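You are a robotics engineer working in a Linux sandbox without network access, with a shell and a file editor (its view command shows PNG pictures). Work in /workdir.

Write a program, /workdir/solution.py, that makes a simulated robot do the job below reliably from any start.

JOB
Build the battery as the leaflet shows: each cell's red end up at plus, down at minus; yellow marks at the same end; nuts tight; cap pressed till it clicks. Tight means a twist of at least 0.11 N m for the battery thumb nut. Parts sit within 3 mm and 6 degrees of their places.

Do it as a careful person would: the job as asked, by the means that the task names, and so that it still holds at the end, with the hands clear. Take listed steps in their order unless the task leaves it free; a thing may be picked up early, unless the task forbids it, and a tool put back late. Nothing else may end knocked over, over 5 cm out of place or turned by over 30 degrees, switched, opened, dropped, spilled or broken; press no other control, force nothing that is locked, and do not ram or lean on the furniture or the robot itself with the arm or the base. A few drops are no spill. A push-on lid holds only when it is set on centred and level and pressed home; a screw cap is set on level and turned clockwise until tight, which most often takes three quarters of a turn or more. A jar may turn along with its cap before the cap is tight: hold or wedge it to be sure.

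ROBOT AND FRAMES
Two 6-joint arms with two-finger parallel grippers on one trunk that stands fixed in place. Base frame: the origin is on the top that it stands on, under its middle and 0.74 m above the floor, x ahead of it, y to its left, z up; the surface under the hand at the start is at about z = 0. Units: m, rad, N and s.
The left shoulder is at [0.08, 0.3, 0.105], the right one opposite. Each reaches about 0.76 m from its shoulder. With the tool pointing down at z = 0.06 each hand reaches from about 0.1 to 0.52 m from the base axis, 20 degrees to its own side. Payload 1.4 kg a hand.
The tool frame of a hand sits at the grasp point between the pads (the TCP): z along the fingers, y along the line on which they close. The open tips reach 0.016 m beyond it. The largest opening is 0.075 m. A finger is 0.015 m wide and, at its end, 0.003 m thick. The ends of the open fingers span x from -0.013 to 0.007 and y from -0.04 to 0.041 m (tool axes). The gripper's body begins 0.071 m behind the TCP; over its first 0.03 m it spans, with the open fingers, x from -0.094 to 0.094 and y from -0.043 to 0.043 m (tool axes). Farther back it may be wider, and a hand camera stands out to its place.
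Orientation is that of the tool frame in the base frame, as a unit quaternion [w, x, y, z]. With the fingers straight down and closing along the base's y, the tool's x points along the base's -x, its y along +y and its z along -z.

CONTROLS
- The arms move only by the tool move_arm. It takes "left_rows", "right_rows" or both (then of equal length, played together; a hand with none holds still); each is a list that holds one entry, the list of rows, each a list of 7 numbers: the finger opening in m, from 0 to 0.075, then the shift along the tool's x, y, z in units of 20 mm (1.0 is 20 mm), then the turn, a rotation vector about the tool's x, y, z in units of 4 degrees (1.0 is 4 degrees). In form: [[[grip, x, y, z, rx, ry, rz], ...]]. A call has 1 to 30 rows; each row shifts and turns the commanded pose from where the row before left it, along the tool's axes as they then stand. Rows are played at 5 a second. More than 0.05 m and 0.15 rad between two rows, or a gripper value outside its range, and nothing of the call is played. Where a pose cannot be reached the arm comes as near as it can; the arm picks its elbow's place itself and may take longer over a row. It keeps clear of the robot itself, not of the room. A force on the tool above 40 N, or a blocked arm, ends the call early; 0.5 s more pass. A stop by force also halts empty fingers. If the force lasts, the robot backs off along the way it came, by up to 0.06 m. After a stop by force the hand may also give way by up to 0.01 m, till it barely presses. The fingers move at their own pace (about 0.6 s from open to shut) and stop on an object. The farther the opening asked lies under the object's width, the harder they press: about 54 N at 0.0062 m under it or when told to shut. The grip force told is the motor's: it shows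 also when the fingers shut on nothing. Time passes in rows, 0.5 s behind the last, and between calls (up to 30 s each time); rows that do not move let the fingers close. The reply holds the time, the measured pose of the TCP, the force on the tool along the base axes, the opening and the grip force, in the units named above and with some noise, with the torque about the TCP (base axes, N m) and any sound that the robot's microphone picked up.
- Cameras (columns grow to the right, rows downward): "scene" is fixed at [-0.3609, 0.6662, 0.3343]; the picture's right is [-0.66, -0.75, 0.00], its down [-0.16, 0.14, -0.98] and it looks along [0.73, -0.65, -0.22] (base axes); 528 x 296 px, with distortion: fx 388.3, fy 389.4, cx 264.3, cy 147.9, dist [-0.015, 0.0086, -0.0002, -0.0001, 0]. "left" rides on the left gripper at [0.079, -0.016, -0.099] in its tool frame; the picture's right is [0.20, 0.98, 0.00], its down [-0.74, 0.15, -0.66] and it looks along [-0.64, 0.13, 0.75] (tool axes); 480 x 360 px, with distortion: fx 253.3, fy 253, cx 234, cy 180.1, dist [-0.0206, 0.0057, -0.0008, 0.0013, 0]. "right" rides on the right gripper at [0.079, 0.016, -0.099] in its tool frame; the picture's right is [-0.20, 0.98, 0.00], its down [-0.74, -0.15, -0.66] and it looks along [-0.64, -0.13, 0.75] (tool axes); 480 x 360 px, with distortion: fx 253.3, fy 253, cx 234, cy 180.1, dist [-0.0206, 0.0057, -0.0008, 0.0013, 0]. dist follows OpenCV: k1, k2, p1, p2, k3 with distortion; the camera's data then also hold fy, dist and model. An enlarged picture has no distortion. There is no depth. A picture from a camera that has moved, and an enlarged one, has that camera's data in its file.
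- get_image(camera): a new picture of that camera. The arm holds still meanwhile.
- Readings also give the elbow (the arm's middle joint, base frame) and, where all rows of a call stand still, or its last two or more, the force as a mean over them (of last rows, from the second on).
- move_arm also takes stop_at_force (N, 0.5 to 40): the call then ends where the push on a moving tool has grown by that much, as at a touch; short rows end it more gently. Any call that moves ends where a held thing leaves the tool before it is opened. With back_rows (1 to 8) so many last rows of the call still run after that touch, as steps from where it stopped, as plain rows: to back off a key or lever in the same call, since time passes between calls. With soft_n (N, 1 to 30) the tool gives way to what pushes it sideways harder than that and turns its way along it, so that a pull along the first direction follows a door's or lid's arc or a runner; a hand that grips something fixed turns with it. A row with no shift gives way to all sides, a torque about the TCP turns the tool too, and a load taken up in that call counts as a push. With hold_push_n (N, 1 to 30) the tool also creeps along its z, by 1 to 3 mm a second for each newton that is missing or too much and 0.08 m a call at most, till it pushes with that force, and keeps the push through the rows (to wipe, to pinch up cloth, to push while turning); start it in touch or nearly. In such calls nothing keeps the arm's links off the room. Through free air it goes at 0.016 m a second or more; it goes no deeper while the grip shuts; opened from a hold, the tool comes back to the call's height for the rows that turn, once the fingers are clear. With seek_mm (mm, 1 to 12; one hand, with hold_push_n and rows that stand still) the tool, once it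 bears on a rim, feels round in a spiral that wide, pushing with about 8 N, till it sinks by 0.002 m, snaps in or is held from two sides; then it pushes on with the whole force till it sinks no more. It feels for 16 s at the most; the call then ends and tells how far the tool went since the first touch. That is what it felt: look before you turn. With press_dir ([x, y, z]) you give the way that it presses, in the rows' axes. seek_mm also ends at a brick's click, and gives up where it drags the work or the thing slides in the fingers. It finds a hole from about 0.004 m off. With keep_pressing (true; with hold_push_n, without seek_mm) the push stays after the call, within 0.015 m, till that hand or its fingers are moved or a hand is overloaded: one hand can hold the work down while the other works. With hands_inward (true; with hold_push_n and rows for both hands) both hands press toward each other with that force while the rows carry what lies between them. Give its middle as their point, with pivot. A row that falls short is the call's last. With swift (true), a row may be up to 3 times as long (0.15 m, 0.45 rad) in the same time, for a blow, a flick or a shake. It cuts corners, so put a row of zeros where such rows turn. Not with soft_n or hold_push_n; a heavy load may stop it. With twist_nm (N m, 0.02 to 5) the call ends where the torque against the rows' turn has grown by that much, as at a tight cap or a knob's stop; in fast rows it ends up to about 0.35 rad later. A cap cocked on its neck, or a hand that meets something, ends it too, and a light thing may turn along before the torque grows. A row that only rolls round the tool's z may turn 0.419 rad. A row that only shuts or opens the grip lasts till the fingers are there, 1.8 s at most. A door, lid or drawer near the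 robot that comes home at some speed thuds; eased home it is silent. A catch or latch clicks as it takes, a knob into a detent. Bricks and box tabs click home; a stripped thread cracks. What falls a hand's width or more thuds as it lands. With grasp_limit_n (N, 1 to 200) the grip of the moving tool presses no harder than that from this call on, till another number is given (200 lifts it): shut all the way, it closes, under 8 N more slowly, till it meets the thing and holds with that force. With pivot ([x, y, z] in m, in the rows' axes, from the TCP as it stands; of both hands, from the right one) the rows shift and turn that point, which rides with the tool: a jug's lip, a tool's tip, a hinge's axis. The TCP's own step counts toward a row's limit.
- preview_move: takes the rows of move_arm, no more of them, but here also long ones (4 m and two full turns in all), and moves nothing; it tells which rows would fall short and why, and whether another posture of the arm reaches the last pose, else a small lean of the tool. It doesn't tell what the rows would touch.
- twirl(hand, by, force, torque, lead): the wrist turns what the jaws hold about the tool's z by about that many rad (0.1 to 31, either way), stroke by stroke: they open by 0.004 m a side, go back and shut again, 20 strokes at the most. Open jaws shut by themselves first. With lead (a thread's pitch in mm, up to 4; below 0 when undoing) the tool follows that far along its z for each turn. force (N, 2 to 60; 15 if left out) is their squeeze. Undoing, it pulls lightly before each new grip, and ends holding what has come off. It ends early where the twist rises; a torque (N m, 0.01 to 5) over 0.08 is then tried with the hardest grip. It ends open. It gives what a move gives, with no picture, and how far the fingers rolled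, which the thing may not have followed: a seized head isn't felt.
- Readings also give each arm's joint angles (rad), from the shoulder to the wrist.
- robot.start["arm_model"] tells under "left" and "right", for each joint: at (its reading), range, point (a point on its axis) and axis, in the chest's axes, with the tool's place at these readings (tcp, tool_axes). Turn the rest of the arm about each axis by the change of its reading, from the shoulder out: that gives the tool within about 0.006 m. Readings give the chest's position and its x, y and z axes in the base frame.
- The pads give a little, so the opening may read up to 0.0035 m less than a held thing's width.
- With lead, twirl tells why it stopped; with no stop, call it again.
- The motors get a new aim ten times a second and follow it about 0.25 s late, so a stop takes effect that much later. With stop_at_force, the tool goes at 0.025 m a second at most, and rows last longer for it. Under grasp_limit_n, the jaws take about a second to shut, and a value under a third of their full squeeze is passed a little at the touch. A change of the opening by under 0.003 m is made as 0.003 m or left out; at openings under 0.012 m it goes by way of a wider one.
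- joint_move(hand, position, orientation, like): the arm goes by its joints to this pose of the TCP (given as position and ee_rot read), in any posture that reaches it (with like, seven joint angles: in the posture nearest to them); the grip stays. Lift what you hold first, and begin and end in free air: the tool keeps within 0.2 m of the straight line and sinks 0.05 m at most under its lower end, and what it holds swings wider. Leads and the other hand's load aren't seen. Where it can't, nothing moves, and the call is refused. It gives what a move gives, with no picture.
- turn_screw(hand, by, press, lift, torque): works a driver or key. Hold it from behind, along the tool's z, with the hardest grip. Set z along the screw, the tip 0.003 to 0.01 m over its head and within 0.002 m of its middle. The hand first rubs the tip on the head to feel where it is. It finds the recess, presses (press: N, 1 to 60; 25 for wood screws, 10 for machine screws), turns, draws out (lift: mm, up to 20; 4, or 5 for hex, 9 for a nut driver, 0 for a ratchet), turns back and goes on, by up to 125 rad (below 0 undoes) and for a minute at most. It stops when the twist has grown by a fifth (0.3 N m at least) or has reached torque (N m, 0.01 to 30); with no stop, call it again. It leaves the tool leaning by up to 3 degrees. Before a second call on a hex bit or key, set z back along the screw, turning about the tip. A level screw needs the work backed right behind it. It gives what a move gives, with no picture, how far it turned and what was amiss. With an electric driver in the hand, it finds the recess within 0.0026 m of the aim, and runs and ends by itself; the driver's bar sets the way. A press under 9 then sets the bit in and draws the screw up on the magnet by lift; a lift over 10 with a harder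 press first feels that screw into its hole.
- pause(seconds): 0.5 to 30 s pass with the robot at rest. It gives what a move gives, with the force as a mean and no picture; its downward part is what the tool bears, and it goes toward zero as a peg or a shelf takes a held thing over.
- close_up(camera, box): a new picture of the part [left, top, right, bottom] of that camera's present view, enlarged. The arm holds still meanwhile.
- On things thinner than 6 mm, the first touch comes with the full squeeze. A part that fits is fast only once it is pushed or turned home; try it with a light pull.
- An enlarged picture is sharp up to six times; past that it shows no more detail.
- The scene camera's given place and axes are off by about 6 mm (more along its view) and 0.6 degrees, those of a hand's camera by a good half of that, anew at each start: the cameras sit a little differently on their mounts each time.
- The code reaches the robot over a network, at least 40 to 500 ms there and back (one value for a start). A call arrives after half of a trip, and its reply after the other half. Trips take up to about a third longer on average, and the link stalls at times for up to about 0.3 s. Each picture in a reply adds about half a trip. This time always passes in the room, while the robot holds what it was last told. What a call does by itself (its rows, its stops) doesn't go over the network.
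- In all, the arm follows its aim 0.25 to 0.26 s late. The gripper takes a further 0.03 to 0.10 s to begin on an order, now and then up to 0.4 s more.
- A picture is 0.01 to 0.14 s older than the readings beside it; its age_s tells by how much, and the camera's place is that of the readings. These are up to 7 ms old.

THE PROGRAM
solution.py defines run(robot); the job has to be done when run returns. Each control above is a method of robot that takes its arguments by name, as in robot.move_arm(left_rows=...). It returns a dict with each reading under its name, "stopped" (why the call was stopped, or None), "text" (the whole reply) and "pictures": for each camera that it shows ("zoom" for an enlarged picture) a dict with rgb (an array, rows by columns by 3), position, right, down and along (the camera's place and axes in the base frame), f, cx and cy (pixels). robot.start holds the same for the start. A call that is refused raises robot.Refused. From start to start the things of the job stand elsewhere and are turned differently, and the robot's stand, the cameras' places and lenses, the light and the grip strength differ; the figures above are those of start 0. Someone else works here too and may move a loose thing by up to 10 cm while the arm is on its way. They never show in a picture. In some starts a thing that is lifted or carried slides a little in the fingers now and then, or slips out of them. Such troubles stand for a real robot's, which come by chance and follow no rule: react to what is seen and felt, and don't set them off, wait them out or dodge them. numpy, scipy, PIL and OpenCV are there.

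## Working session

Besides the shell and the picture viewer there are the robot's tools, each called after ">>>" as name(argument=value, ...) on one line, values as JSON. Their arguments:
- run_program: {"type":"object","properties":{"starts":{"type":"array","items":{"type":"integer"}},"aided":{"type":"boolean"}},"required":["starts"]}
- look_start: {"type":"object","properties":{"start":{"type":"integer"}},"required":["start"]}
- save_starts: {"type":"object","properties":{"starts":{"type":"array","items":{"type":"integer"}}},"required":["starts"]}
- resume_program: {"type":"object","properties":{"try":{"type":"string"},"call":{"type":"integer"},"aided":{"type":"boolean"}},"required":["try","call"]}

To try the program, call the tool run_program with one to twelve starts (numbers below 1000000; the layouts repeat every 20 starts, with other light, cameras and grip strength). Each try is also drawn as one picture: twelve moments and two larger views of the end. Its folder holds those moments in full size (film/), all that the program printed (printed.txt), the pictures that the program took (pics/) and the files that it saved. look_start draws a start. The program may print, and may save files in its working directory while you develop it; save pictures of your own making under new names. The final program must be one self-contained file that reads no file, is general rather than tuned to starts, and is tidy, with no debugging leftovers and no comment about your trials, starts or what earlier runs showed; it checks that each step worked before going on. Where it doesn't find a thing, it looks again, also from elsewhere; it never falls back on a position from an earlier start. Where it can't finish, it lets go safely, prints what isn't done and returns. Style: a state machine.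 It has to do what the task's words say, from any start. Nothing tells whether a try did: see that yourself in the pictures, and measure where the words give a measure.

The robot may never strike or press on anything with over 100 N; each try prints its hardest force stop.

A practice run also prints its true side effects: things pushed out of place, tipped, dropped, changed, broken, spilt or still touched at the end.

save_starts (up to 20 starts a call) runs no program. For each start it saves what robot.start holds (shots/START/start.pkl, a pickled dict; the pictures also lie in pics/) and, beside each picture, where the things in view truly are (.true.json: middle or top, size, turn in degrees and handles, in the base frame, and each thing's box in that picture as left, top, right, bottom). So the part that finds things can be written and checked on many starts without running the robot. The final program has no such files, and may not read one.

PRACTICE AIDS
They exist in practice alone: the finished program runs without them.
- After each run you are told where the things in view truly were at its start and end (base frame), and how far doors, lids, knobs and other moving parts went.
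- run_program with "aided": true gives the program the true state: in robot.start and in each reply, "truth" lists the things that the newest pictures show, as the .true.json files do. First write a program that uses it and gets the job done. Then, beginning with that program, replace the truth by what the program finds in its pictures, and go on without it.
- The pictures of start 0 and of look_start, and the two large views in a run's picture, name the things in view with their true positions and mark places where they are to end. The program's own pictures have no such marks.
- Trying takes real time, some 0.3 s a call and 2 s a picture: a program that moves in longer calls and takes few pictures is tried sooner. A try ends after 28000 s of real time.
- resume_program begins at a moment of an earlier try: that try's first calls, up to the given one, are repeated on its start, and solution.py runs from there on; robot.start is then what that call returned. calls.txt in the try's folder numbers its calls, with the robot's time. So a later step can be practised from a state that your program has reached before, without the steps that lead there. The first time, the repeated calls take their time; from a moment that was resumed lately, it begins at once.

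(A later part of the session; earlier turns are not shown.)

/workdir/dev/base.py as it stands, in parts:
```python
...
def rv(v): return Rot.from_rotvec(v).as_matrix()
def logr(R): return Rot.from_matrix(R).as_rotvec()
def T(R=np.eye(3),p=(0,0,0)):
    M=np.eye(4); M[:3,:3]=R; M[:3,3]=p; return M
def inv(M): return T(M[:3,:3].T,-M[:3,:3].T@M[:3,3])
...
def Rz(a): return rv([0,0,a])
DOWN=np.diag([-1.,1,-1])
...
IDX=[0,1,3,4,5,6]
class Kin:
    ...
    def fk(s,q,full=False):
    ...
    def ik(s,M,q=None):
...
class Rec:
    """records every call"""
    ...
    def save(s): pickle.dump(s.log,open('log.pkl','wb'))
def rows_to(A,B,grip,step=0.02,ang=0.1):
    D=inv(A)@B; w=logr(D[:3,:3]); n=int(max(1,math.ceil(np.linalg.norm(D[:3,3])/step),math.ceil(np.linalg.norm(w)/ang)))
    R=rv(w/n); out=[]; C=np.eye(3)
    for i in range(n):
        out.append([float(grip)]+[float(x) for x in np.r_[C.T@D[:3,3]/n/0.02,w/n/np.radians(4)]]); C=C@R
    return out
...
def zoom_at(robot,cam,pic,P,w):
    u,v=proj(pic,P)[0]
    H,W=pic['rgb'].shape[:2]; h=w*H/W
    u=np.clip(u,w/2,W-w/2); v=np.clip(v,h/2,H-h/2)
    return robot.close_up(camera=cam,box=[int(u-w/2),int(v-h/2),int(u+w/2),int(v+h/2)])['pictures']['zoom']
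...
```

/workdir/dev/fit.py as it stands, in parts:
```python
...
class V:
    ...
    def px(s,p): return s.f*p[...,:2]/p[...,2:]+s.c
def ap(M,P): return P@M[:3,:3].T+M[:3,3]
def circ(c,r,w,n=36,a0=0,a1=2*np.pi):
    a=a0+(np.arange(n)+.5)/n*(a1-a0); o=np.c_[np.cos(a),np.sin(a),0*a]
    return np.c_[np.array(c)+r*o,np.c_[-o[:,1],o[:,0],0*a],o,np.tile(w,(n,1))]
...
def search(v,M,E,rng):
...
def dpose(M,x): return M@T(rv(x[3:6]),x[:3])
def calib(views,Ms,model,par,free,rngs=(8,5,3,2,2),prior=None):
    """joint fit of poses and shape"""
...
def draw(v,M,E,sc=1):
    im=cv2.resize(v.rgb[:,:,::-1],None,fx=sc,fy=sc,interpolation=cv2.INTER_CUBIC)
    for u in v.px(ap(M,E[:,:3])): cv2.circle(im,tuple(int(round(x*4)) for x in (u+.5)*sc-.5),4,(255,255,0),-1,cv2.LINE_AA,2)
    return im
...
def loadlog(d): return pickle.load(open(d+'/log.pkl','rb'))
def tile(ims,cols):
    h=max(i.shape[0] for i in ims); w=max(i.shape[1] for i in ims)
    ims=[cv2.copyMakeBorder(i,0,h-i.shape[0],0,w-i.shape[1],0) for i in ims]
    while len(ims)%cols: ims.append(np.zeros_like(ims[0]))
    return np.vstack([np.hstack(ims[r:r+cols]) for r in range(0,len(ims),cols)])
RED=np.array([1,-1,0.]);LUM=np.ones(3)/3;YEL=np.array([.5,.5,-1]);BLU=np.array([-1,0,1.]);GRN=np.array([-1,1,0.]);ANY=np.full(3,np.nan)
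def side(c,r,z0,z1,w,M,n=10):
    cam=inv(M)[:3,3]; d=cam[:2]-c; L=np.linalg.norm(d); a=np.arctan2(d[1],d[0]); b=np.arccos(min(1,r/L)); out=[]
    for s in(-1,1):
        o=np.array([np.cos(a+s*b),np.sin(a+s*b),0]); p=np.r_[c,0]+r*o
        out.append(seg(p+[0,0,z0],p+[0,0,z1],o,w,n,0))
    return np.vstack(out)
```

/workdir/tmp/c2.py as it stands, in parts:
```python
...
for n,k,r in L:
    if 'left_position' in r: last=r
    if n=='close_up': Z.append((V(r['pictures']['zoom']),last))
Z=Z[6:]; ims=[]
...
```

View /workdir/tmp/a.png

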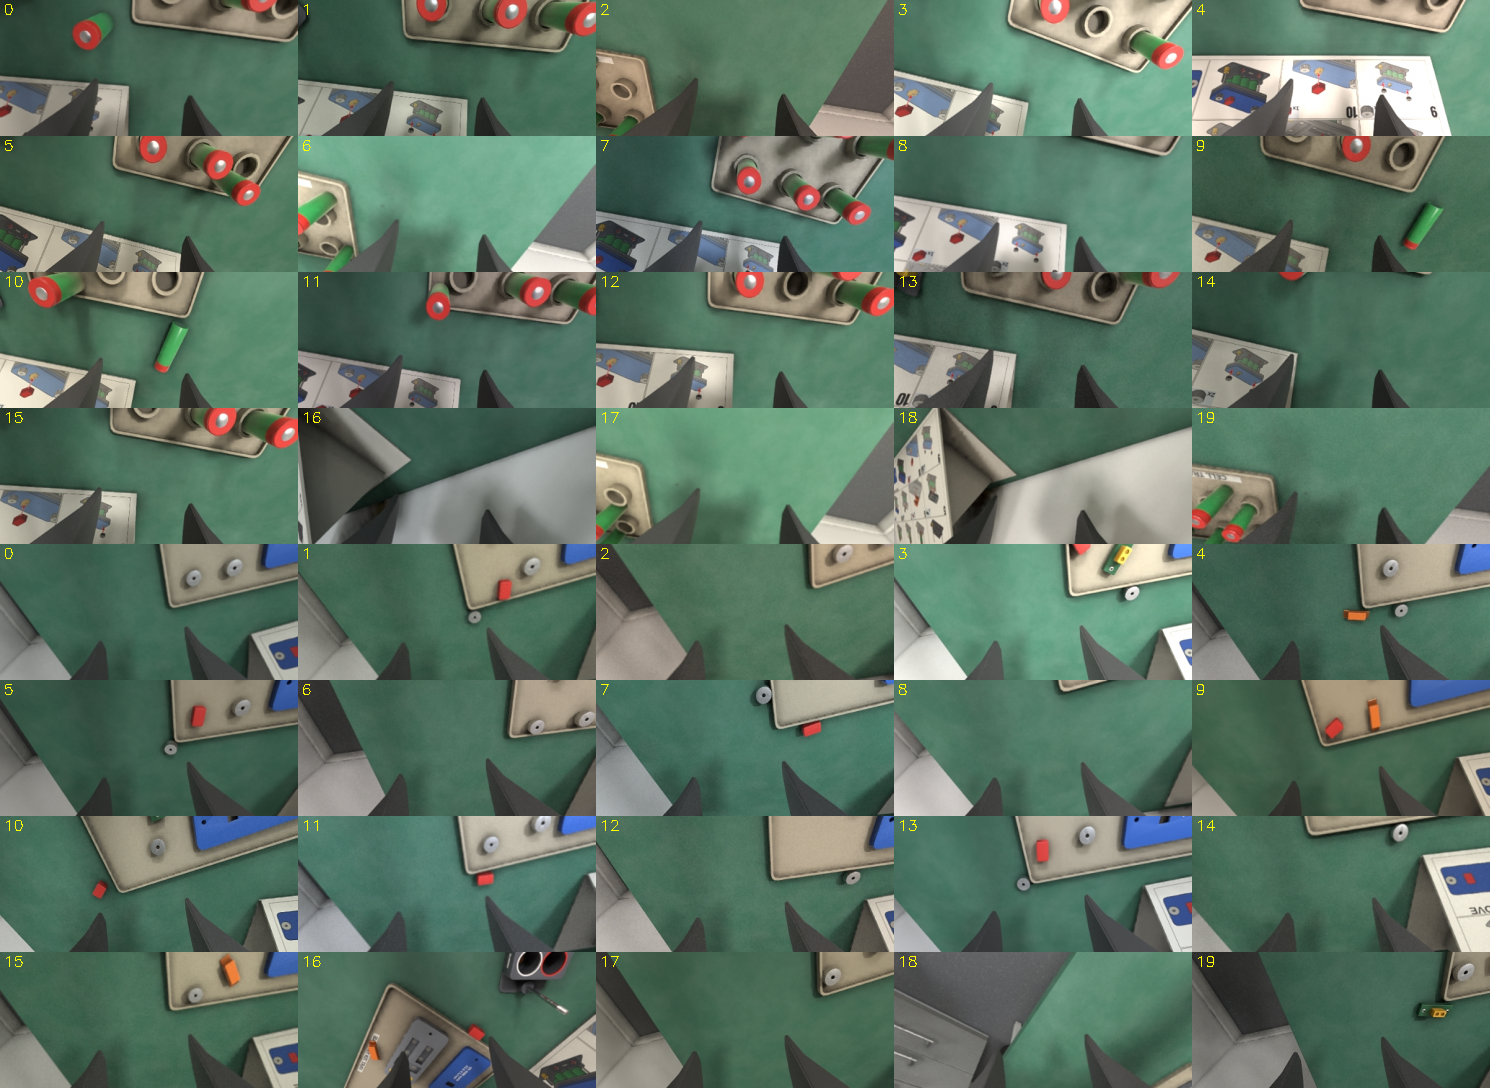

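```bash
cd /workdir; grep -h -o '{"name": "battery leaflet[^}]*}' shots/*/pics/*.true.json | sort -u | cut -c26-140; cat >> dev/base.py <<'E'
CAM={h:T(np.linalg.svd(R)[0]@np.linalg.svd(R)[2],[0.079,-s*0.016,-0.099]) for h,s in(('left',1),('right',-1)) for R in [np.array([[.202*s,-.738,-.644],[.979,.153*s,.133*s],[0,-.657,.754]])]}
class Mv:
    def __init__(s,robot,h):
        s.r=robot;s.h=h;s.k=Kin(robot.start,h);s.cmd=pose(robot.start,h);s.g=0.075
    @property
    def q(s): return np.array(s.r.last[s.h+'_joint angles'])[IDX]
    @property
    def pose(s): return pose(s.r.last,s.h)
    def play(s,poses,step=0.03,ang=0.12,**k):
        rows=[]
        for B in poses: rows+=rows_to(s.cmd,B,s.g,step,ang); s.cmd=B
        for i in range(0,len(rows),30):
            r=s.r.move_arm(**{s.h+'_rows':[rows[i:i+30]]},**k)
            if r['stopped']: print('STOP',r['stopped']); s.cmd=s.pose; break
        return r
    def goq(s,q):
        q0=s.k.ik(s.cmd,s.q)[0]; n=int(np.abs(q-q0).max()/0.07)+1
        return s.play([s.k.fk(q0+(q-q0)*(i+1)/n) for i in range(n)],0.049,0.149)
    def grip(s,g,n=2,**k):
        s.g=g; return s.r.move_arm(**{s.h+'_rows':[[[g,0,0,0,0,0,0]]*n]},**k)
    def pic(s): return s.r.get_image(camera=s.h)['pictures'][s.h]
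E
cat > dev/e3.py <<'E'
def run(robot):
    robot=Rec(robot); rng=np.random.default_rng(1)
    try:
        sc=robot.start['pictures']['scene']; C=np.array([0.295,0.123,0.03])
        L=Mv(robot,'left'); Rr=Mv(robot,'right')
        P=np.array([0.3,0.45,0.16]); d=P-sc['position']; d/=np.linalg.norm(d)
        for mode in (0,1):
            z=np.array([0,0,-1.]); z-=d*(z@d); z/=np.linalg.norm(z)
            if mode==0: y=-d; x=np.cross(y,z)
            else: x=-d; y=np.cross(z,x)
            R=np.c_[x,y,z]
            for dz in (0,0.02,0.04):
                q,e=L.k.ik(T(R,P-[0,0,dz]),L.q)
                if e<1e-3:break
            print(q,e); L.goq(q); L.grip(0.0 if mode==0 else 0.021)
            zoom_at(robot,'scene',sc,L.pose[:3,3]-0.025*z,100); zoom_at(robot,'scene',sc,L.pose[:3,3]-0.09*z,330)
        L.grip(0.075)
        for A in (L,Rr):
            home=A.k.ik(T(Rz(0)@rv([0,-.5,0])@DOWN,[0.33,0.35 if A is L else -0.35,0.22]))[0]; A.goq(home); Q=[]
            while len(Q)<28:
                q=rng.uniform([-.1,-.6,.8,.2,.7,-2],[1.4,1.0,2.3,1.5,2.4,2]); M=A.k.fk(q)
                pts=(M@np.array([[0,0,.016,1],[-.11,0,-.07,1],[.1,0,-.1,1]]).T)[:3].T
                if pts[:,2].min()<0.14 or pts[:,0].max()>0.45 or pts[:,0].min()<0.14: continue
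                p=(inv(M@CAM[A.h])@np.r_[C,1])[:3]; u=253*p[:2]/p[2]
                if p[2]<0.1 or np.linalg.norm(p)>0.36 or abs(u[0])>120 or not -110<u[1]<-60: continue
                if (M@CAM[A.h])[2,3]-C[2]<0.72*np.linalg.norm(p): continue
                Q.append(q)
            cur=home
            while Q:
                cur=Q.pop(int(np.argmin([np.abs(q-cur).sum() for q in Q]))); A.goq(cur)
                pic=dict(f=253.3,cx=234,cy=180,rgb=np.zeros((360,480)),**dict(zip(('right','down','along','position'),(A.pose@CAM[A.h])[:3].T)))
                zoom_at(robot,A.h,pic,C+[0,0,.015],min(400,253*.24/np.linalg.norm(pic['position']-C)))
            A.goq(home)
    finally: robot.save()
E
cat dev/base.py dev/e3.py > solution.py
```

```text
", "centre": [0.507, 0.238, 0.133], "size": [0.42, 0.193, 0.265], "yaw": -83.0, "tilt": 0, "foot_top_z": [0.0, 0.26
", "centre": [0.507, 0.238, 0.133], "size": [0.42, 0.193, 0.265], "yaw": -83.0, "tilt": 0, "foot_top_z": [0.0, 0.26
", "centre": [0.507, 0.238, 0.133], "size": [0.42, 0.193, 0.265], "yaw": -83.0, "tilt": 0, "foot_top_z": [0.0, 0.26
", "centre": [0.535, 0.137, 0.133], "size": [0.42, 0.193, 0.265], "yaw": -90.0, "tilt": 0, "foot_top_z": [0.0, 0.26
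", "centre": [0.535, 0.137, 0.133], "size": [0.42, 0.193, 0.265], "yaw": -90.0, "tilt": 0, "foot_top_z": [0.0, 0.26
", "centre": [0.535, 0.137, 0.133], "size": [0.42, 0.193, 0.265], "yaw": -90.0, "tilt": 0, "foot_top_z": [0.0, 0.26
", "centre": [0.539, 0.062, 0.133], "size": [0.42, 0.193, 0.265], "yaw": -88.0, "tilt": 0, "foot_top_z": [0.0, 0.26
", "centre": [0.539, 0.062, 0.133], "size": [0.42, 0.193, 0.265], "yaw": -88.0, "tilt": 0, "foot_top_z": [0.0, 0.26
", "centre": [0.539, 0.062, 0.133], "size": [0.42, 0.193, 0.265], "yaw": -88.0, "tilt": 0, "foot_top_z": [0.0, 0.26
", "centre": [0.554, 0.191, 0.133], "size": [0.42, 0.193, 0.265], "yaw": -88.0, "tilt": 0, "foot_top_z": [0.0, 0.26
", "centre": [0.554, 0.191, 0.133], "size": [0.42, 0.193, 0.265], "yaw": -88.0, "tilt": 0, "foot_top_z": [0.0, 0.26
", "centre": [0.554, 0.191, 0.133], "size": [0.42, 0.193, 0.265], "yaw": -88.0, "tilt": 0, "foot_top_z": [0.0, 0.26
", "centre": [0.565, 0.124, 0.133], "size": [0.42, 0.193, 0.265], "yaw": -93.0, "tilt": 0, "foot_top_z": [0.0, 0.26
", "centre": [0.565, 0.124, 0.133], "size": [0.42, 0.193, 0.265], "yaw": -93.0, "tilt": 0, "foot_top_z": [0.0, 0.26
", "centre": [0.565, 0.124, 0.133], "size": [0.42, 0.193, 0.265], "yaw": -93.0, "tilt": 0, "foot_top_z": [0.0, 0.26
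", "centre": [0.572, 0.087, 0.133], "size": [0.42, 0.193, 0.265], "yaw": -93.0, "tilt": 0, "foot_top_z": [0.0, 0.26
", "centre": [0.572, 0.087, 0.133], "size": [0.42, 0.193, 0.265], "yaw": -93.0, "tilt": 0, "foot_top_z": [0.0, 0.26
", "centre": [0.572, 0.087, 0.133], "size": [0.42, 0.193, 0.265], "yaw": -93.0, "tilt": 0, "foot_top_z": [0.0, 0.26
```

>>> run_program(starts=[5,25,45])

```text
start 5: the program ran to its end; ended at 159 s after 127 calls; force stops 0; side effects: none; picture: runs/006_start5/film.png
truly, at the start (base frame, m): cell cradle middle [0.295, 0.123, 0.048], turned -22.0 degrees; round cell middle [0.238, 0.408, 0.039], turned 106.0 degrees; round cell middle [0.348, 0.384, 0.039], turned 123.0 degrees; round cell middle [0.242, 0.343, 0.039], turned 129.0 degrees; round cell middle [0.332, 0.345, 0.039], turned -90.0 degrees; round cell middle [0.248, 0.298, 0.039], turned -112.0 degrees; round cell middle [0.332, 0.288, 0.039], turned -90.0 degrees; link bar middle [0.142, -0.229, 0.005], turned 21.0 degrees; link bar middle [0.268, -0.198, 0.009], turned -90.0 degrees; top holder middle [0.272, -0.08, 0.011], turned -90.0 degrees; terminal block middle [0.322, -0.178, 0.015], turned -90.0 degrees; battery cover middle [0.362, -0.08, 0.009], turned -90.0 degrees; battery thumb nut middle [0.38, -0.178, 0.01], turned -90.0 degrees; battery thumb nut middle [0.419, -0.265, 0.008], turned 15.0 degrees; dust cap middle [0.382, -0.229, 0.011], turned 81.0 degrees; cell tray middle [0.294, 0.345, 0.01], turned -90.0 degrees
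truly, at the end (base frame, m): cell cradle middle [0.295, 0.123, 0.048], turned -22.0 degrees; round cell middle [0.238, 0.408, 0.039], turned 106.0 degrees; round cell middle [0.348, 0.384, 0.039], turned 123.0 degrees; round cell middle [0.242, 0.343, 0.039], turned 129.0 degrees; round cell middle [0.332, 0.345, 0.039], turned -90.0 degrees; round cell middle [0.248, 0.298, 0.039], turned -112.0 degrees; round cell middle [0.332, 0.288, 0.039], turned -90.0 degrees; link bar middle [0.142, -0.229, 0.005], turned 21.0 degrees; link bar middle [0.268, -0.198, 0.009], turned -90.0 degrees; top holder middle [0.272, -0.08, 0.011], turned -90.0 degrees; terminal block middle [0.322, -0.178, 0.015], turned -90.0 degrees; battery cover middle [0.362, -0.08, 0.009], turned -90.0 degrees; battery thumb nut middle [0.38, -0.178, 0.01], turned -90.0 degrees; battery thumb nut middle [0.419, -0.265, 0.008], turned 15.0 degrees; dust cap middle [0.382, -0.229, 0.011], turned 81.0 degrees; cell tray middle [0.294, 0.345, 0.01], turned -90.0 degrees
[-0.3669  0.1859  1.5171  1.4291  1.8937 -0.0296] 3.750901046652359e-07
[-0.2207  0.0335  1.7427  1.4046  1.8915 -1.4463] 5.879883554800144e-06

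start 25: the program ran to its end; ended at 206 s after 127 calls; force stops 0; side effects: none; picture: runs/006_start25/film.png
truly, at the start (base frame, m): cell cradle middle [0.295, 0.123, 0.048], turned -22.0 degrees; round cell middle [0.238, 0.408, 0.039], turned 106.0 degrees; round cell middle [0.348, 0.384, 0.039], turned 123.0 degrees; round cell middle [0.242, 0.343, 0.039], turned 129.0 degrees; round cell middle [0.332, 0.345, 0.039], turned -90.0 degrees; round cell middle [0.248, 0.298, 0.039], turned -112.0 degrees; round cell middle [0.332, 0.288, 0.039], turned -90.0 degrees; link bar middle [0.142, -0.229, 0.005], turned 21.0 degrees; link bar middle [0.268, -0.198, 0.009], turned -90.0 degrees; top holder middle [0.272, -0.08, 0.011], turned -90.0 degrees; terminal block middle [0.322, -0.178, 0.015], turned -90.0 degrees; battery cover middle [0.362, -0.08, 0.009], turned -90.0 degrees; battery thumb nut middle [0.38, -0.178, 0.01], turned -90.0 degrees; battery thumb nut middle [0.419, -0.265, 0.008], turned 15.0 degrees; dust cap middle [0.382, -0.229, 0.011], turned 81.0 degrees; cell tray middle [0.294, 0.345, 0.01], turned -90.0 degrees
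truly, at the end (base frame, m): cell cradle middle [0.295, 0.123, 0.048], turned -22.0 degrees; round cell middle [0.238, 0.408, 0.039], turned 106.0 degrees; round cell middle [0.348, 0.384, 0.039], turned 123.0 degrees; round cell middle [0.242, 0.343, 0.039], turned 129.0 degrees; round cell middle [0.332, 0.345, 0.039], turned -90.0 degrees; round cell middle [0.248, 0.298, 0.039], turned -112.0 degrees; round cell middle [0.332, 0.288, 0.039], turned -90.0 degrees; link bar middle [0.142, -0.229, 0.005], turned 21.0 degrees; link bar middle [0.268, -0.198, 0.009], turned -90.0 degrees; top holder middle [0.272, -0.08, 0.011], turned -90.0 degrees; terminal block middle [0.322, -0.178, 0.015], turned -90.0 degrees; battery cover middle [0.362, -0.08, 0.009], turned -90.0 degrees; battery thumb nut middle [0.38, -0.178, 0.01], turned -90.0 degrees; battery thumb nut middle [0.419, -0.265, 0.008], turned 15.0 degrees; dust cap middle [0.382, -0.229, 0.011], turned 81.0 degrees; cell tray middle [0.294, 0.345, 0.01], turned -90.0 degrees
[-0.8437  0.8579  0.2413  1.5359  1.3416  1.7469] 0.3740916649507453
[-0.7617  1.1757  0.0495  1.5359  1.2788  0.2397] 0.3095164911089094

start 45: the program ran to its end; ended at 159 s after 126 calls; force stops 0; side effects: none; picture: runs/006_start45/film.png
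truly, at the start (base frame, m): cell cradle middle [0.295, 0.123, 0.048], turned -22.0 degrees; round cell middle [0.238, 0.408, 0.039], turned 106.0 degrees; round cell middle [0.348, 0.384, 0.039], turned 123.0 degrees; round cell middle [0.242, 0.343, 0.039], turned 129.0 degrees; round cell middle [0.332, 0.345, 0.039], turned -90.0 degrees; round cell middle [0.248, 0.298, 0.039], turned -112.0 degrees; round cell middle [0.332, 0.288, 0.039], turned -90.0 degrees; top holder middle [0.272, -0.08, 0.011], turned -90.0 degrees; battery cover middle [0.362, -0.08, 0.009], turned -90.0 degrees; battery thumb nut middle [0.38, -0.178, 0.01], turned -90.0 degrees; battery thumb nut middle [0.419, -0.265, 0.008], turned 15.0 degrees; dust cap middle [0.382, -0.229, 0.011], turned 81.0 degrees; cell tray middle [0.294, 0.345, 0.01], turned -90.0 degrees; battery leaflet middle [0.558, 0.165, 0.133], turned -96.0 degrees; battery kit tray middle [0.304, -0.13, 0.005], turned -90.0 degrees
truly, at the end (base frame, m): cell cradle middle [0.295, 0.123, 0.048], turned -22.0 degrees; round cell middle [0.238, 0.408, 0.039], turned 106.0 degrees; round cell middle [0.348, 0.384, 0.039], turned 123.0 degrees; round cell middle [0.242, 0.343, 0.039], turned 129.0 degrees; round cell middle [0.332, 0.345, 0.039], turned -90.0 degrees; round cell middle [0.248, 0.298, 0.039], turned -112.0 degrees; round cell middle [0.332, 0.288, 0.039], turned -90.0 degrees; top holder middle [0.272, -0.08, 0.011], turned -90.0 degrees; terminal block middle [0.322, -0.178, 0.015], turned -90.0 degrees; battery cover middle [0.362, -0.08, 0.009], turned -90.0 degrees; battery thumb nut middle [0.419, -0.265, 0.008], turned 15.0 degrees; cell tray middle [0.294, 0.345, 0.01], turned -90.0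 degrees; battery kit tray middle [0.304, -0.13, 0.005], turned -90.0 degrees; battery leaflet middle [0.558, 0.165, 0.133], turned -96.0 degrees
[-0.3896  0.2395  1.4532  1.4951  1.8977  0.143 ] 6.628654579762094e-07
[-0.2291  0.1168  1.6567  1.4677  1.886  -1.2591] 4.284073157951344e-06
```

```bash
cd /workdir; cat > tmp/c3.py <<'E'
import sys; sys.path.insert(0,'dev')
from fit import *
L=loadlog('runs/006_start5'); Z=[]
for n,k,r in L:
    if 'left_position' in r: last=r
    if n=='close_up': Z.append((V(r['pictures']['zoom']),last))
ims=[]
for i,(v,r) in enumerate(Z[:4]):
    M=inv(v.pose)@pose(r,'left'); ax=0 if i<2 else 1
    s=10 if i%2==0 else 2.5
    W,H=700,560; a=(np.arange(W)-W/2)/s/1000; b=(np.arange(H)-H+(220 if i%2==0 else 80))/s/1000
    A,B=np.meshgrid(a,b); P=np.zeros(A.shape+(3,)); P[...,ax]=A; P[...,2]=B
    u=v.px(ap(M,P)).astype(np.float32); im=cv2.remap(v.rgb[:,:,::-1],u[...,0],u[...,1],cv2.INTER_CUBIC)
    im=(255*(im/255.)**0.6).astype(np.uint8); st=10 if i%2==0 else 20
    for m in range(-200,200,st):
        x=int(W/2+m*s); y=int(H-(220 if i%2==0 else 80)+m*s)
        cv2.line(im,(x,0),(x,H),(0,200,200),1); cv2.line(im,(0,y),(W,y),(0,200,200),1); cv2.putText(im,str(m),(x+1,10),0,.35,(0,0,255)); cv2.putText(im,str(m),(1,y-1),0,.35,(0,0,255))
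    ims.append(im)
cv2.imwrite('tmp/a.png',tile(ims,2))
E
python3 tmp/c3.py
```

```text
(no output)
```

View /workdir/tmp/a.png

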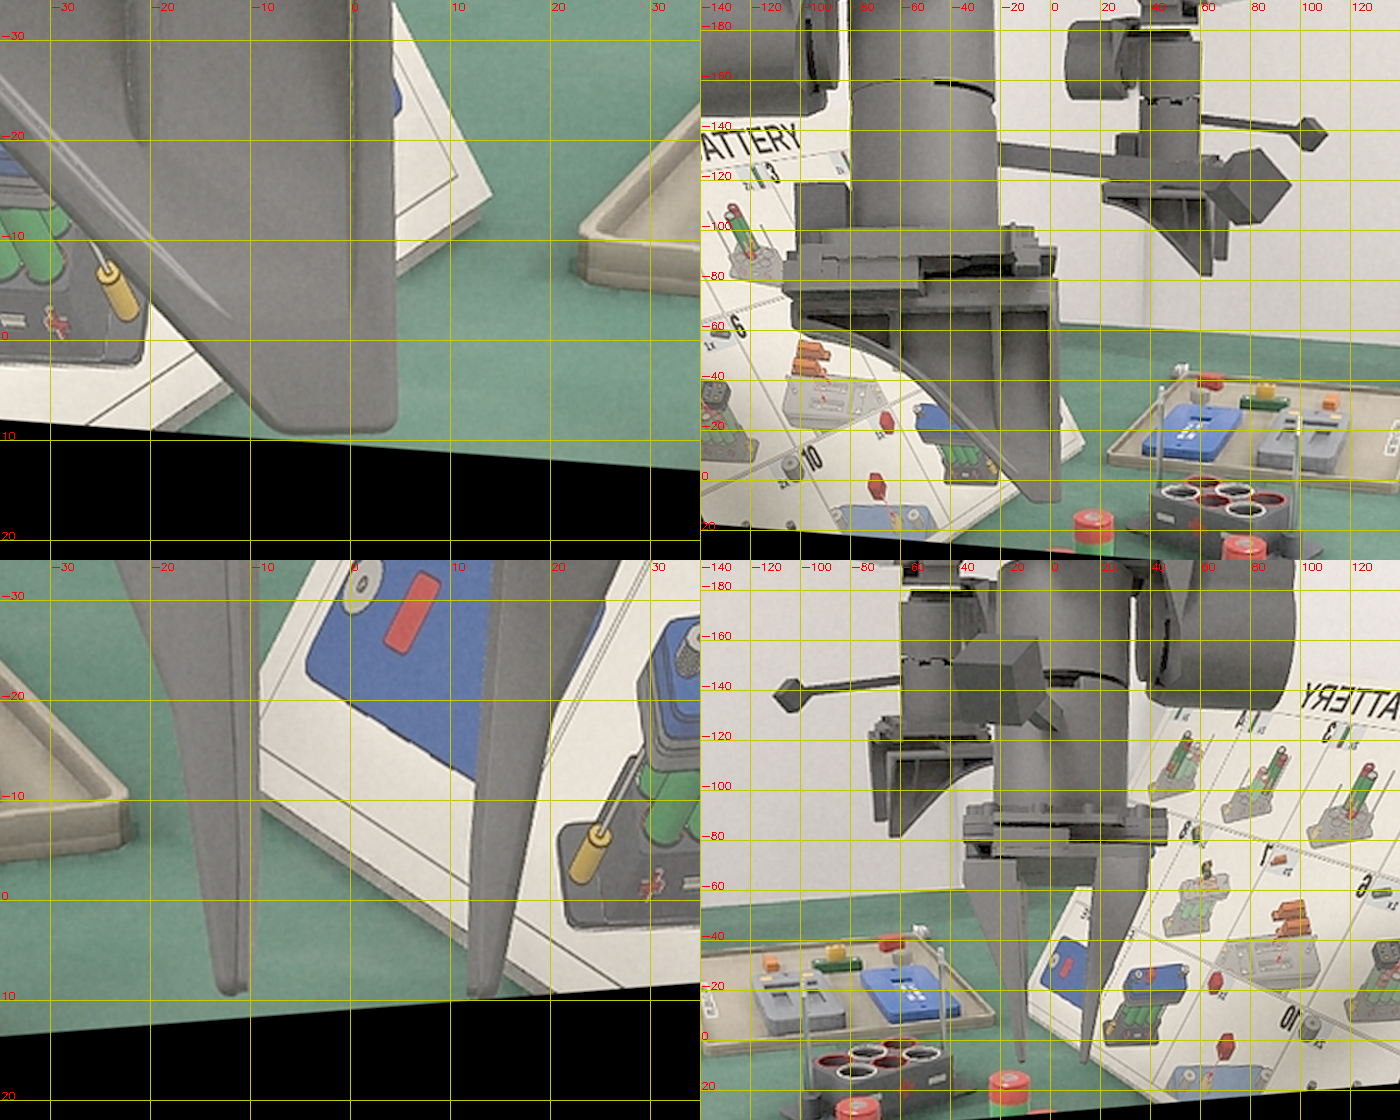

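```bash
cd /workdir
cat > tmp/c4.py <<'E'
import sys; sys.path.insert(0,'dev')
from fit import *
import itertools
par=dict(px=.025,py=.025,zt=.029,ro=.0125,ri=.0107,rod=.052,rr=.002,zc=.017,rc=.007,zr=.088)
def model(p,M):
    E=[]
    for i in(-1,0,1):
        for j in(-1,1):
            red=(i==0)==(j>0); c=[i*p['px'],j*p['py']/2,p['zt']]; w=RED if red else LUM
            E+=[circ(c,p['ro'],w)]
    for s in(-1,1): E.append(side(np.array([s*p['rod'],0]),p['rr'],.087,.094,LUM,M))
    E.append(side(np.array([p['rod'],0]),p['rr'],.05,.08,-GRN,M))
    E.append(side(np.array([-p['rod'],0]),p['rr'],.05,.08,-GRN,M))
    E.append(circ([p['rod'],0,p['zc']],p['rc'],YEL))
    return np.vstack(E)
W=T(Rz(np.radians(-22)),[0.295,0.123,0])
def init(v):
    m=((v.log[...,0]-v.log[...,1])>0.3)&((v.log[...,1]-v.log[...,2])<0.2); cs,hi=cv2.findContours(cv2.morphologyEx(m.astype(np.uint8),cv2.MORPH_CLOSE,np.ones((3,3))),cv2.RETR_EXTERNAL,cv2.CHAIN_APPROX_NONE)
    M0=inv(v.pose)@W; P=np.array([[-.025,-.0125,.029],[0,.0125,.029],[.025,-.0125,.029]]); u0=v.px(ap(M0,P)); d=v.f*.025/M0[2,3]
    c=[np.array(e[0]) for k in cs if len(k)>30 for e in [cv2.fitEllipse(cv2.convexHull(k))] if .75*d<e[1][1]<1.35*d and e[1][0]>.4*d]
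    best=min(itertools.permutations(c,3),key=lambda t:np.std(np.array(t)-u0,axis=0).sum()+.05*np.abs(np.array(t)-u0).sum()/3)
    r=least_squares(lambda x:np.r_[(v.px(ap(dpose(M0,x),P))-best).ravel(),x[3:]*30],np.zeros(6)); return dpose(M0,r.x)
def fit1(v,M,rngs):
    for rng in rngs:
        E=model(par,M); u,n,ok=search(v,M,E,rng)
        r=least_squares(lambda x:((v.px(ap(dpose(M,x),E[:,:3]))-u)*n).sum(1)[ok],np.zeros(6),loss='cauchy',f_scale=max(.5,rng/3),x_scale=1e-3,max_nfev=10); M=dpose(M,r.x)
    return M,(np.abs(r.fun)<.7).sum()/len(E)
out={}
for st in (5,25,45):
    L=loadlog(f'runs/006_start{st}'); Z=[]
    for n,k,r in L:
        if 'left_position' in r: last=r
        if n=='close_up' and k['camera']!='scene':
            v=V(r['pictures']['zoom'])
            try: M,s=fit1(v,init(v),(6,4,8,8,5,3,2,2))
            except Exception as e: print('fail',e); continue
            Z.append((v,last,k['camera'],M,s))
    print(st,[round(z[4],2) for z in Z])
    Z=[z for z in Z if z[4]>.6]
    if st==5:
        Ms,p2=calib([z[0] for z in Z[:28:3]],[z[3] for z in Z[:28:3]],model,par,['py','ro','rod','rr','zc','rc'],rngs=(3,2,2))
        cv2.imwrite('tmp/a.png',tile([draw(z[0],z[3],model(par,z[3])) for z in Z[::7]],4))
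    out[st]=(L[0][2],[(z[0].pose,z[1],z[2],z[3],z[4]) for z in Z])
pickle.dump(out,open('tmp/c4.pkl','wb'))
E
time python3 tmp/c4.py
```

```text
fail min() iterable argument is empty
fail min() iterable argument is empty
fail min() iterable argument is empty
fail min() iterable argument is empty
fail min() iterable argument is empty
5 [np.float64(0.81), np.float64(0.84), np.float64(0.86), np.float64(0.87), np.float64(0.81), np.float64(0.82), np.float64(0.79), np.float64(0.79), np.float64(0.85), np.float64(0.82), np.float64(0.78), np.float64(0.76), np.float64(0.79), np.float64(0.77), np.float64(0.81), np.float64(0.83), np.float64(0.79), np.float64(0.8), np.float64(0.82), np.float64(0.74), np.float64(0.84), np.float64(0.83), np.float64(0.79), np.float64(0.78), np.float64(0.77), np.float64(0.85), np.float64(0.83), np.float64(0.85), np.float64(0.82), np.float64(0.81), np.float64(0.82), np.float64(0.82), np.float64(0.86), np.float64(0.83), np.float64(0.8), np.float64(0.79), np.float64(0.85), np.float64(0.85), np.float64(0.8), np.float64(0.76), np.float64(0.77), np.float64(0.75), np.float64(0.79), np.float64(0.8), np.float64(0.87), np.float64(0.86), np.float64(0.85), np.float64(0.85), np.float64(0.82), np.float64(0.84), np.float64(0.76)]
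n 3091 med 0.153 {'py': np.float64(25.01), 'ro': np.float64(12.56), 'rod': np.float64(52.07), 'rr': np.float64(2.02), 'zc': np.float64(16.35), 'rc': np.float64(7.53)}
fail min() iterable argument is empty
fail min() iterable argument is empty
fail min() iterable argument is empty
fail min() iterable argument is empty
fail min() iterable argument is empty
fail min() iterable argument is empty
fail min() iterable argument is empty
fail min() iterable argument is empty
25 [np.float64(0.8), np.float64(0.86), np.float64(0.87), np.float64(0.85), np.float64(0.8), np.float64(0.83), np.float64(0.8), np.float64(0.79), np.float64(0.87), np.float64(0.86), np.float64(0.83), np.float64(0.77), np.float64(0.8), np.float64(0.75), np.float64(0.83), np.float64(0.83), np.float64(0.82), np.float64(0.79), np.float64(0.82), np.float64(0.75), np.float64(0.86), np.float64(0.83), np.float64(0.8), np.float64(0.79), np.float64(0.72), np.float64(0.86), np.float64(0.84), np.float64(0.89), np.float64(0.86), np.float64(0.81), np.float64(0.86), np.float64(0.83), np.float64(0.86), np.float64(0.86), np.float64(0.8), np.float64(0.86), np.float64(0.86), np.float64(0.83), np.float64(0.79), np.float64(0.79), np.float64(0.77), np.float64(0.81), np.float64(0.8), np.float64(0.84), np.float64(0.85), np.float64(0.85), np.float64(0.87), np.float64(0.77)]
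fail min() iterable argument is empty
fail min() iterable argument is empty
fail min() iterable argument is empty
fail min() iterable argument is empty
fail min() iterable argument is empty
fail min() iterable argument is empty
fail min() iterable argument is empty
fail min() iterable argument is empty
fail min() iterable argument is empty
fail min() iterable argument is empty
45 [np.float64(0.78), np.float64(0.81), np.float64(0.81), np.float64(0.8), np.float64(0.79), np.float64(0.74), np.float64(0.77), np.float64(0.82), np.float64(0.82), np.float64(0.75), np.float64(0.71), np.float64(0.71), np.float64(0.73), np.float64(0.79), np.float64(0.78), np.float64(0.75), np.float64(0.83), np.float64(0.74), np.float64(0.71), np.float64(0.72), np.float64(0.8), np.float64(0.77), np.float64(0.8), np.float64(0.82), np.float64(0.78), np.float64(0.76), np.float64(0.8), np.float64(0.8), np.float64(0.79), np.float64(0.79), np.float64(0.77), np.float64(0.79), np.float64(0.79), np.float64(0.78), np.float64(0.74), np.float64(0.75), np.float64(0.74), np.float64(0.78), np.float64(0.77), np.float64(0.78), np.float64(0.79), np.float64(0.82), np.float64(0.82), np.float64(0.78), np.float64(0.79), np.float64(0.73)]
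real	0m15.486s
user	0m16.887s
sys	0m0.245s
```

View /workdir/tmp/a.png

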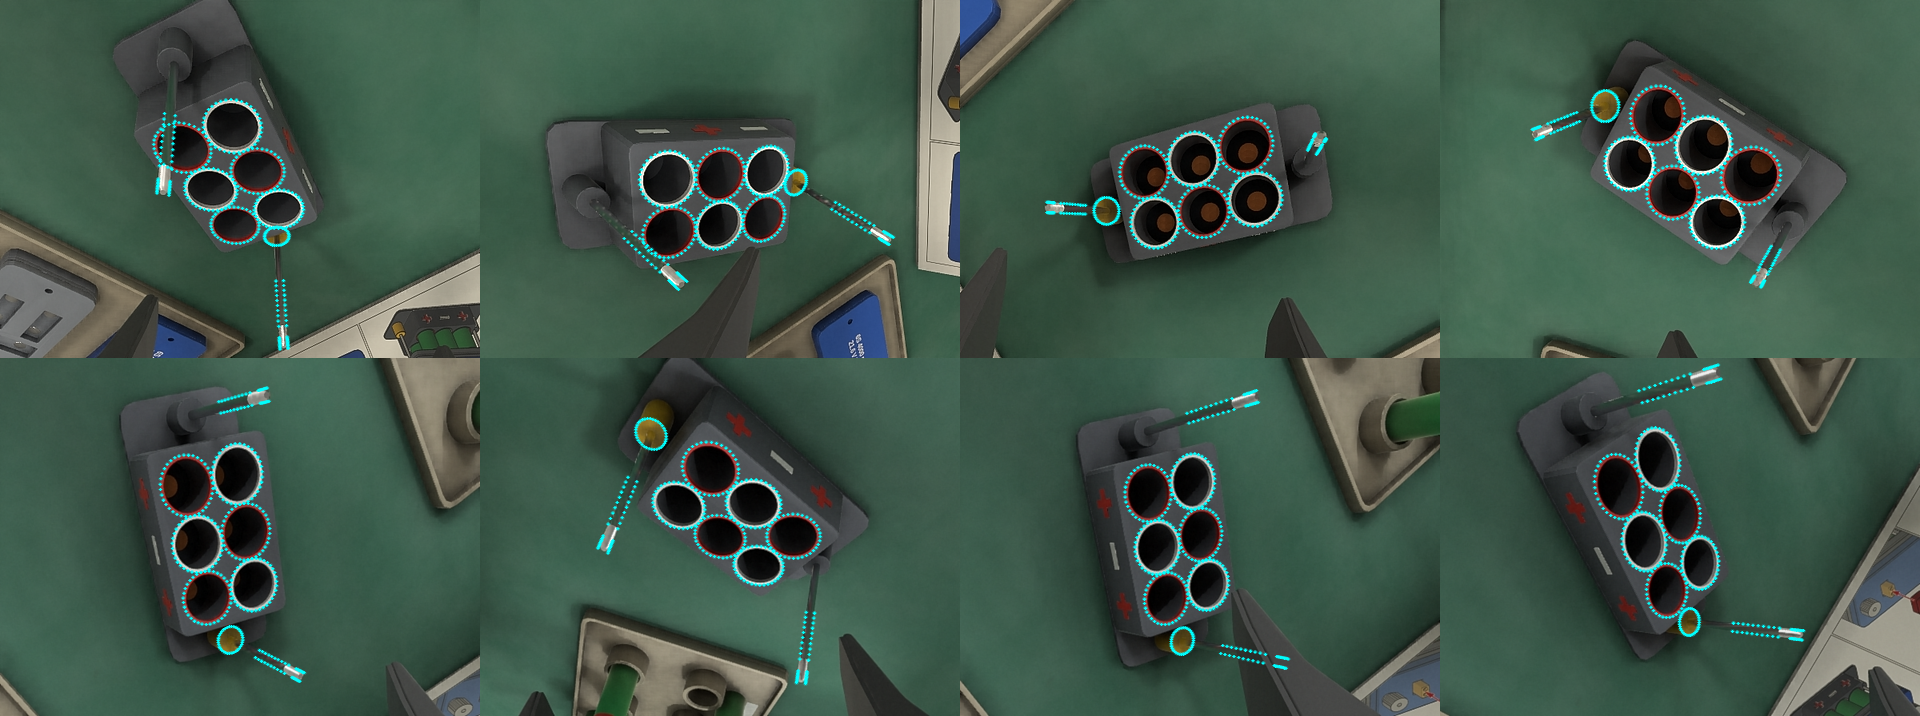

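```bash
cd /workdir; cat > tmp/c5.py <<'E'
import sys; sys.path.insert(0,'dev')
from fit import *
out=pickle.load(open('tmp/c4.pkl','rb'))
W=T(Rz(np.radians(-22)),[0.295,0.123,0.003])
def grav(k,q):
    M,J,P=k.fk(q,True); A=J[3:].T
    com=[(P[1]+P[2])/2,(P[2]+P[3])/2,(P[3]+P[4])/2,P[5],ap(M,np.array([-.044,0,-.09]))]; m=[1.47,.98,.47,.4,.7]
    return np.array([sum(A[i]@np.cross(com[j]-P[i],[0,0,-9.8*m[j]]) for j in range(5) if j+1>=i) for i in range(6)])
for st,(s0,Z) in out.items():
  for h in('left','right'):
    k=Kin(s0,h); D=[z for z in Z if z[2]==h]
    Q=[k.ik(z[0]@inv(CAM[h]),np.array(z[1][h+'_joint angles'])[IDX])[0] for z in D]
    X=[inv(k.fk(q))@z[0] for q,z in zip(Q,D)]; G=[grav(k,q) for q in Q]
    S=[np.sign(Q[i]-Q[max(0,i-1)]) for i in range(len(Q))]
    for name,use in (('mount',[0]),('+off',[0,1]),('+flex',[0,1,2]),('+back',[0,1,2,3]),('+gain',[0,1,2,4]),('+base',[0,1,2,5])):
        def res(x,raw=False):
            p=np.zeros((6,6)); p[use]=x.reshape(-1,6); o=[]
            for q,z,Xc,g,s in zip(Q,D,X,G,S):
                C=dpose(np.eye(4),p[5])@dpose(k.fk(q+p[1]+p[2]*g+p[3]*s+p[4]*(q-k.q0))@Xc,p[0]); Mp=inv(C)@W@T(p=[0,0,.03]); Mo=z[3]@T(p=[0,0,.03])
                o.append(np.r_[(Mp[:3,3]-Mo[:3,3])*1000,np.degrees(logr(Mp[:3,:3]@Mo[:3,:3].T))])
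            o=np.array(o)
            return o if raw else np.r_[(o*[1,1,1,2,2,2]).ravel(),x*10]
        r=least_squares(res,np.zeros(6*len(use)),loss='soft_l1'); o=res(r.x,True)
        if name=='mount': print(st,h,'raw',np.sqrt((res(0*r.x,True)**2).mean(0)).round(2))
        p=r.x.reshape(-1,6)
        print('   ',name,np.sqrt((o**2).mean(0)).round(2),'|',(np.r_[p[0,:3]*1000,np.degrees(p[0,3:])].round(1),np.degrees(p[1]).round(1),np.degrees(p[-1]).round(2)) if name=='+flex' else np.degrees(p[-1]).round(2))
E
time python3 tmp/c5.py | sed 's/array//g'
```

```text
5 left raw [5.74 7.09 7.03 1.51 1.67 1.03]
    mount [5.71 6.26 5.32 1.52 1.37 0.73] | [ 0.05 -0.17 -0.35  0.95  0.4  -0.39]
    +off [1.09 1.03 0.67 0.25 0.27 0.2 ] | [-0.36  0.42  0.14  0.77  0.99  0.58]
    +flex [1.11 0.78 0.62 0.19 0.25 0.21] | (([-2.3, -3.4, -2.5,  0.1,  0.5, -0.4]), ([-0.3,  0.5, -2. ,  1.2,  1.1,  0.6]), ([-0.  , -0.03,  0.27,  0.25,  0.5 , -0.03]))
    +back [0.76 0.64 0.61 0.17 0.24 0.2 ] | [-0.17 -0.   -0.05 -0.04 -0.05 -0.1 ]
    +gain [0.76 0.69 0.53 0.16 0.31 0.26] | [-0.71  0.11 -0.43  0.38  1.32  0.12]
    +base [0.54 0.47 0.44 0.12 0.18 0.17] | [ 0.42 -0.1  -0.14 -0.22 -1.27 -0.07]
5 right raw [3.52 3.5  3.48 1.53 1.79 2.  ]
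    mount [3.56 2.15 1.84 1.36 1.01 0.7 ] | [-0.24 -0.11 -0.21 -1.06  1.38 -1.93]
    +off [0.97 0.87 0.99 0.6  0.42 0.3 ] | [ 0.75  0.11  0.29 -1.07  1.47 -0.88]
    +flex [0.83 0.9  1.   0.5  0.29 0.26] | (([-2.4,  0.3, -4.9, -0.2,  0.8, -0.3]), ([ 0.9, -1.2, -1.2, -1. ,  1.7, -0.8]), ([-0.  ,  0.11,  0.3 ,  0.13,  0.18, -0.01]))
    +back [0.65 0.68 0.81 0.51 0.28 0.26] | [-0.11 -0.04 -0.06 -0.07  0.04 -0.04]
    +gain [0.81 0.94 0.85 0.51 0.3  0.24] | [-0.04 -0.45 -0.63 -0.76 -0.63  0.05]
    +base [0.85 0.77 0.66 0.17 0.21 0.17] | [-0.09  0.17  0.16  0.28 -1.11  0.13]
25 left raw [5.99 4.54 5.27 1.56 1.76 0.99]
    mount [4.91 5.24 4.76 1.51 1.33 0.71] | [ 0.13  0.09 -0.22  0.97  0.56 -0.36]
    +off [0.99 1.25 0.74 0.34 0.27 0.18] | [-0.33  0.49 -0.11  0.86  0.93  0.62]
    +flex [1.08 0.87 0.6  0.25 0.25 0.17] | (([-0.5,  0.5, -0.3,  0.2,  0.6, -0.4]), ([-0.2,  0.7, -2.2,  1.2,  1. ,  0.7]), ([ 0.  , -0.05,  0.28,  0.29,  0.32, -0.03]))
    +back [0.81 0.62 0.51 0.22 0.25 0.2 ] | [-0.16  0.01 -0.03  0.01  0.03 -0.02]
    +gain [0.8  0.76 0.53 0.22 0.3  0.24] | [-0.71  0.09 -0.41  0.2  -0.36  0.12]
    +base [0.42 0.46 0.38 0.12 0.17 0.14] | [ 0.44 -0.14 -0.07 -0.14 -1.36 -0.02]
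25 right raw [4.23 3.21 7.49 1.53 1.62 2.67]
    mount [4.23 2.4  1.97 1.39 0.92 0.66] | [-0.07 -0.21  0.35 -0.96  1.31 -2.65]
    +off [0.8  0.82 0.78 0.62 0.37 0.28] | [ 0.86  0.18  0.08 -1.05  1.51 -1.01]
    +flex [0.67 0.88 0.85 0.54 0.29 0.25] | (([ 0.8, -1.5,  3.9, -0.1,  0.5, -0.8]), ([ 1. , -0.6, -2. , -1. ,  1.7, -0.9]), ([ 0.  ,  0.08,  0.39, -0.03,  0.  , -0.  ]))
    +back [0.41 0.47 0.63 0.56 0.28 0.27] | [-0.14 -0.03 -0.01 -0.01 -0.01 -0.04]
    +gain [0.65 0.82 0.74 0.56 0.3  0.23] | [-0.16  0.   -0.49 -0.68 -1.72  0.08]
    +base [0.74 0.66 0.4  0.14 0.18 0.14] | [-0.08  0.25  0.04 -0.04 -0.95  0.15]
45 left raw [ 5.36 11.35  4.33  1.52  1.9   1.07]
    mount [5.47 5.33 4.56 1.35 1.25 0.72] | [-0.19 -0.37  0.1   1.26  0.88 -0.46]
    +off [1.23 1.36 0.69 0.27 0.29 0.2 ] | [-0.38  0.49  0.08  0.67  1.03  0.68]
    +flex [1.22 0.98 0.65 0.19 0.29 0.19] | (([-4.5, -7.3,  5.1,  0.1,  0.8, -0.3]), ([-0.2,  0.6, -2.5,  0.9,  1.1,  0.8]), ([-0.  , -0.03,  0.39,  0.38,  0.44, -0.03]))
    +back [0.98 0.83 0.61 0.18 0.29 0.21] | [-0.14  0.04 -0.06  0.01 -0.01 -0.05]
    +gain [0.8  0.82 0.46 0.18 0.36 0.31] | [-0.8  -0.18 -0.72 -0.05  0.97  0.18]
    +base [0.45 0.34 0.35 0.15 0.17 0.16] | [ 0.51 -0.09 -0.16 -0.1  -1.45 -0.14]
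45 right raw [4.58 2.96 2.46 1.46 1.81 2.49]
    mount [3.48 2.42 1.53 1.39 1.   0.72] | [-0.32 -0.2   0.04 -0.71  1.35 -2.38]
    +off [0.87 0.88 0.92 0.69 0.44 0.34] | [ 0.95  0.16  0.24 -1.1   1.51 -1.01]
    +flex [0.66 0.97 1.1  0.58 0.34 0.29] | (([-4.3, -0.9, -1.4,  0.1,  0.6, -0.6]), ([ 1.1, -0.9, -1.8, -1. ,  1.7, -0.9]), ([0.  , 0.1 , 0.38, 0.09, 0.17, 0.  ]))
    +back [0.52 0.73 0.85 0.6  0.34 0.28] | [-0.11 -0.04 -0.05 -0.05  0.07 -0.04]
    +gain [0.66 0.92 0.89 0.6  0.36 0.27] | [-0.14  0.58 -0.68 -0.72 -1.56  0.06]
    +base [0.72 0.79 0.58 0.2  0.23 0.18] | [-0.09  0.23  0.08  0.07 -1.16  0.16]
real	0m35.693s
user	0m35.354s
sys	0m0.078s
```

```bash
cd /workdir
cat >> dev/fit.py <<'E'
def ortho(v,M,o,ex,ey,w,h,s,st=10,gam=.6):
    """picture of the plane o + a ex + b ey (mm), s px/mm"""
    A,B=np.meshgrid((np.arange(w*s)/s-w/2)/1000,(h/2-np.arange(h*s)/s)/1000)
    P=np.array(o)/1000+A[...,None]*np.array(ex)+B[...,None]*np.array(ey)
    u=v.px(ap(M,P)).astype(np.float32); im=cv2.remap(v.rgb[:,:,::-1],u[...,0],u[...,1],cv2.INTER_CUBIC)
    im=(255*(im/255.)**gam).astype(np.uint8); g=im.copy(); a0=np.dot(o,ex); b0=np.dot(o,ey)
    for m in range(-200,200,st):
        x=int((m-a0+w/2)*s); y=int((h/2-m+b0)*s)
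        cv2.line(g,(x,0),(x,9999),(255,255,0),1); cv2.line(g,(0,y),(9999,y),(255,255,0),1)
    im=cv2.addWeighted(im,.7,g,.3,0)
    for m in range(-200,200,st):
        x=int((m-a0+w/2)*s); y=int((h/2-m+b0)*s); cv2.putText(im,str(m),(x+1,10),0,.35,(0,0,255)); cv2.putText(im,str(m),(1,y-1),0,.35,(0,0,255))
    return im
E
cat > tmp/c6.py <<'E'
import sys; sys.path.insert(0,'dev')
from fit import *
out=pickle.load(open('tmp/c4.pkl','rb'))[5][1]
L=loadlog('runs/006_start5'); VV=[V(r['pictures']['zoom']) for n,k,r in L if n=='close_up' and k['camera']!='scene']
Z=[(next(v for v in VV if np.allclose(v.pose,z[0])),z[3]) for z in out]
c=np.array([inv(M)[:3,3] for v,M in Z]); d=c/np.linalg.norm(c,axis=1)[:,None]
i=np.argmax(np.abs(d[:,1])); j=np.argmax(d[:,2]); k=np.argmin(d[:,0]); print(c[i],c[j],c[k])
sg=np.sign(c[i,1])
ims=[ortho(*Z[i],(0,0,45),(1,0,0),(0,0,1),140,110,5),ortho(*Z[i],(0,sg*28,45),(1,0,0),(0,0,1),140,110,5),ortho(*Z[j],(0,0,29),(1,0,0),(0,1,0),140,80,5),ortho(*Z[k],(-40,0,15),(0,1,0),(0,0,1),140,80,5)]
cv2.imwrite('tmp/a.png',tile(ims,2))
E
python3 tmp/c6.py
```

```text
[ 0.0018 -0.2287  0.2679] [-0.0326  0.0246  0.2924] [-0.1537  0.0793  0.2436]
```

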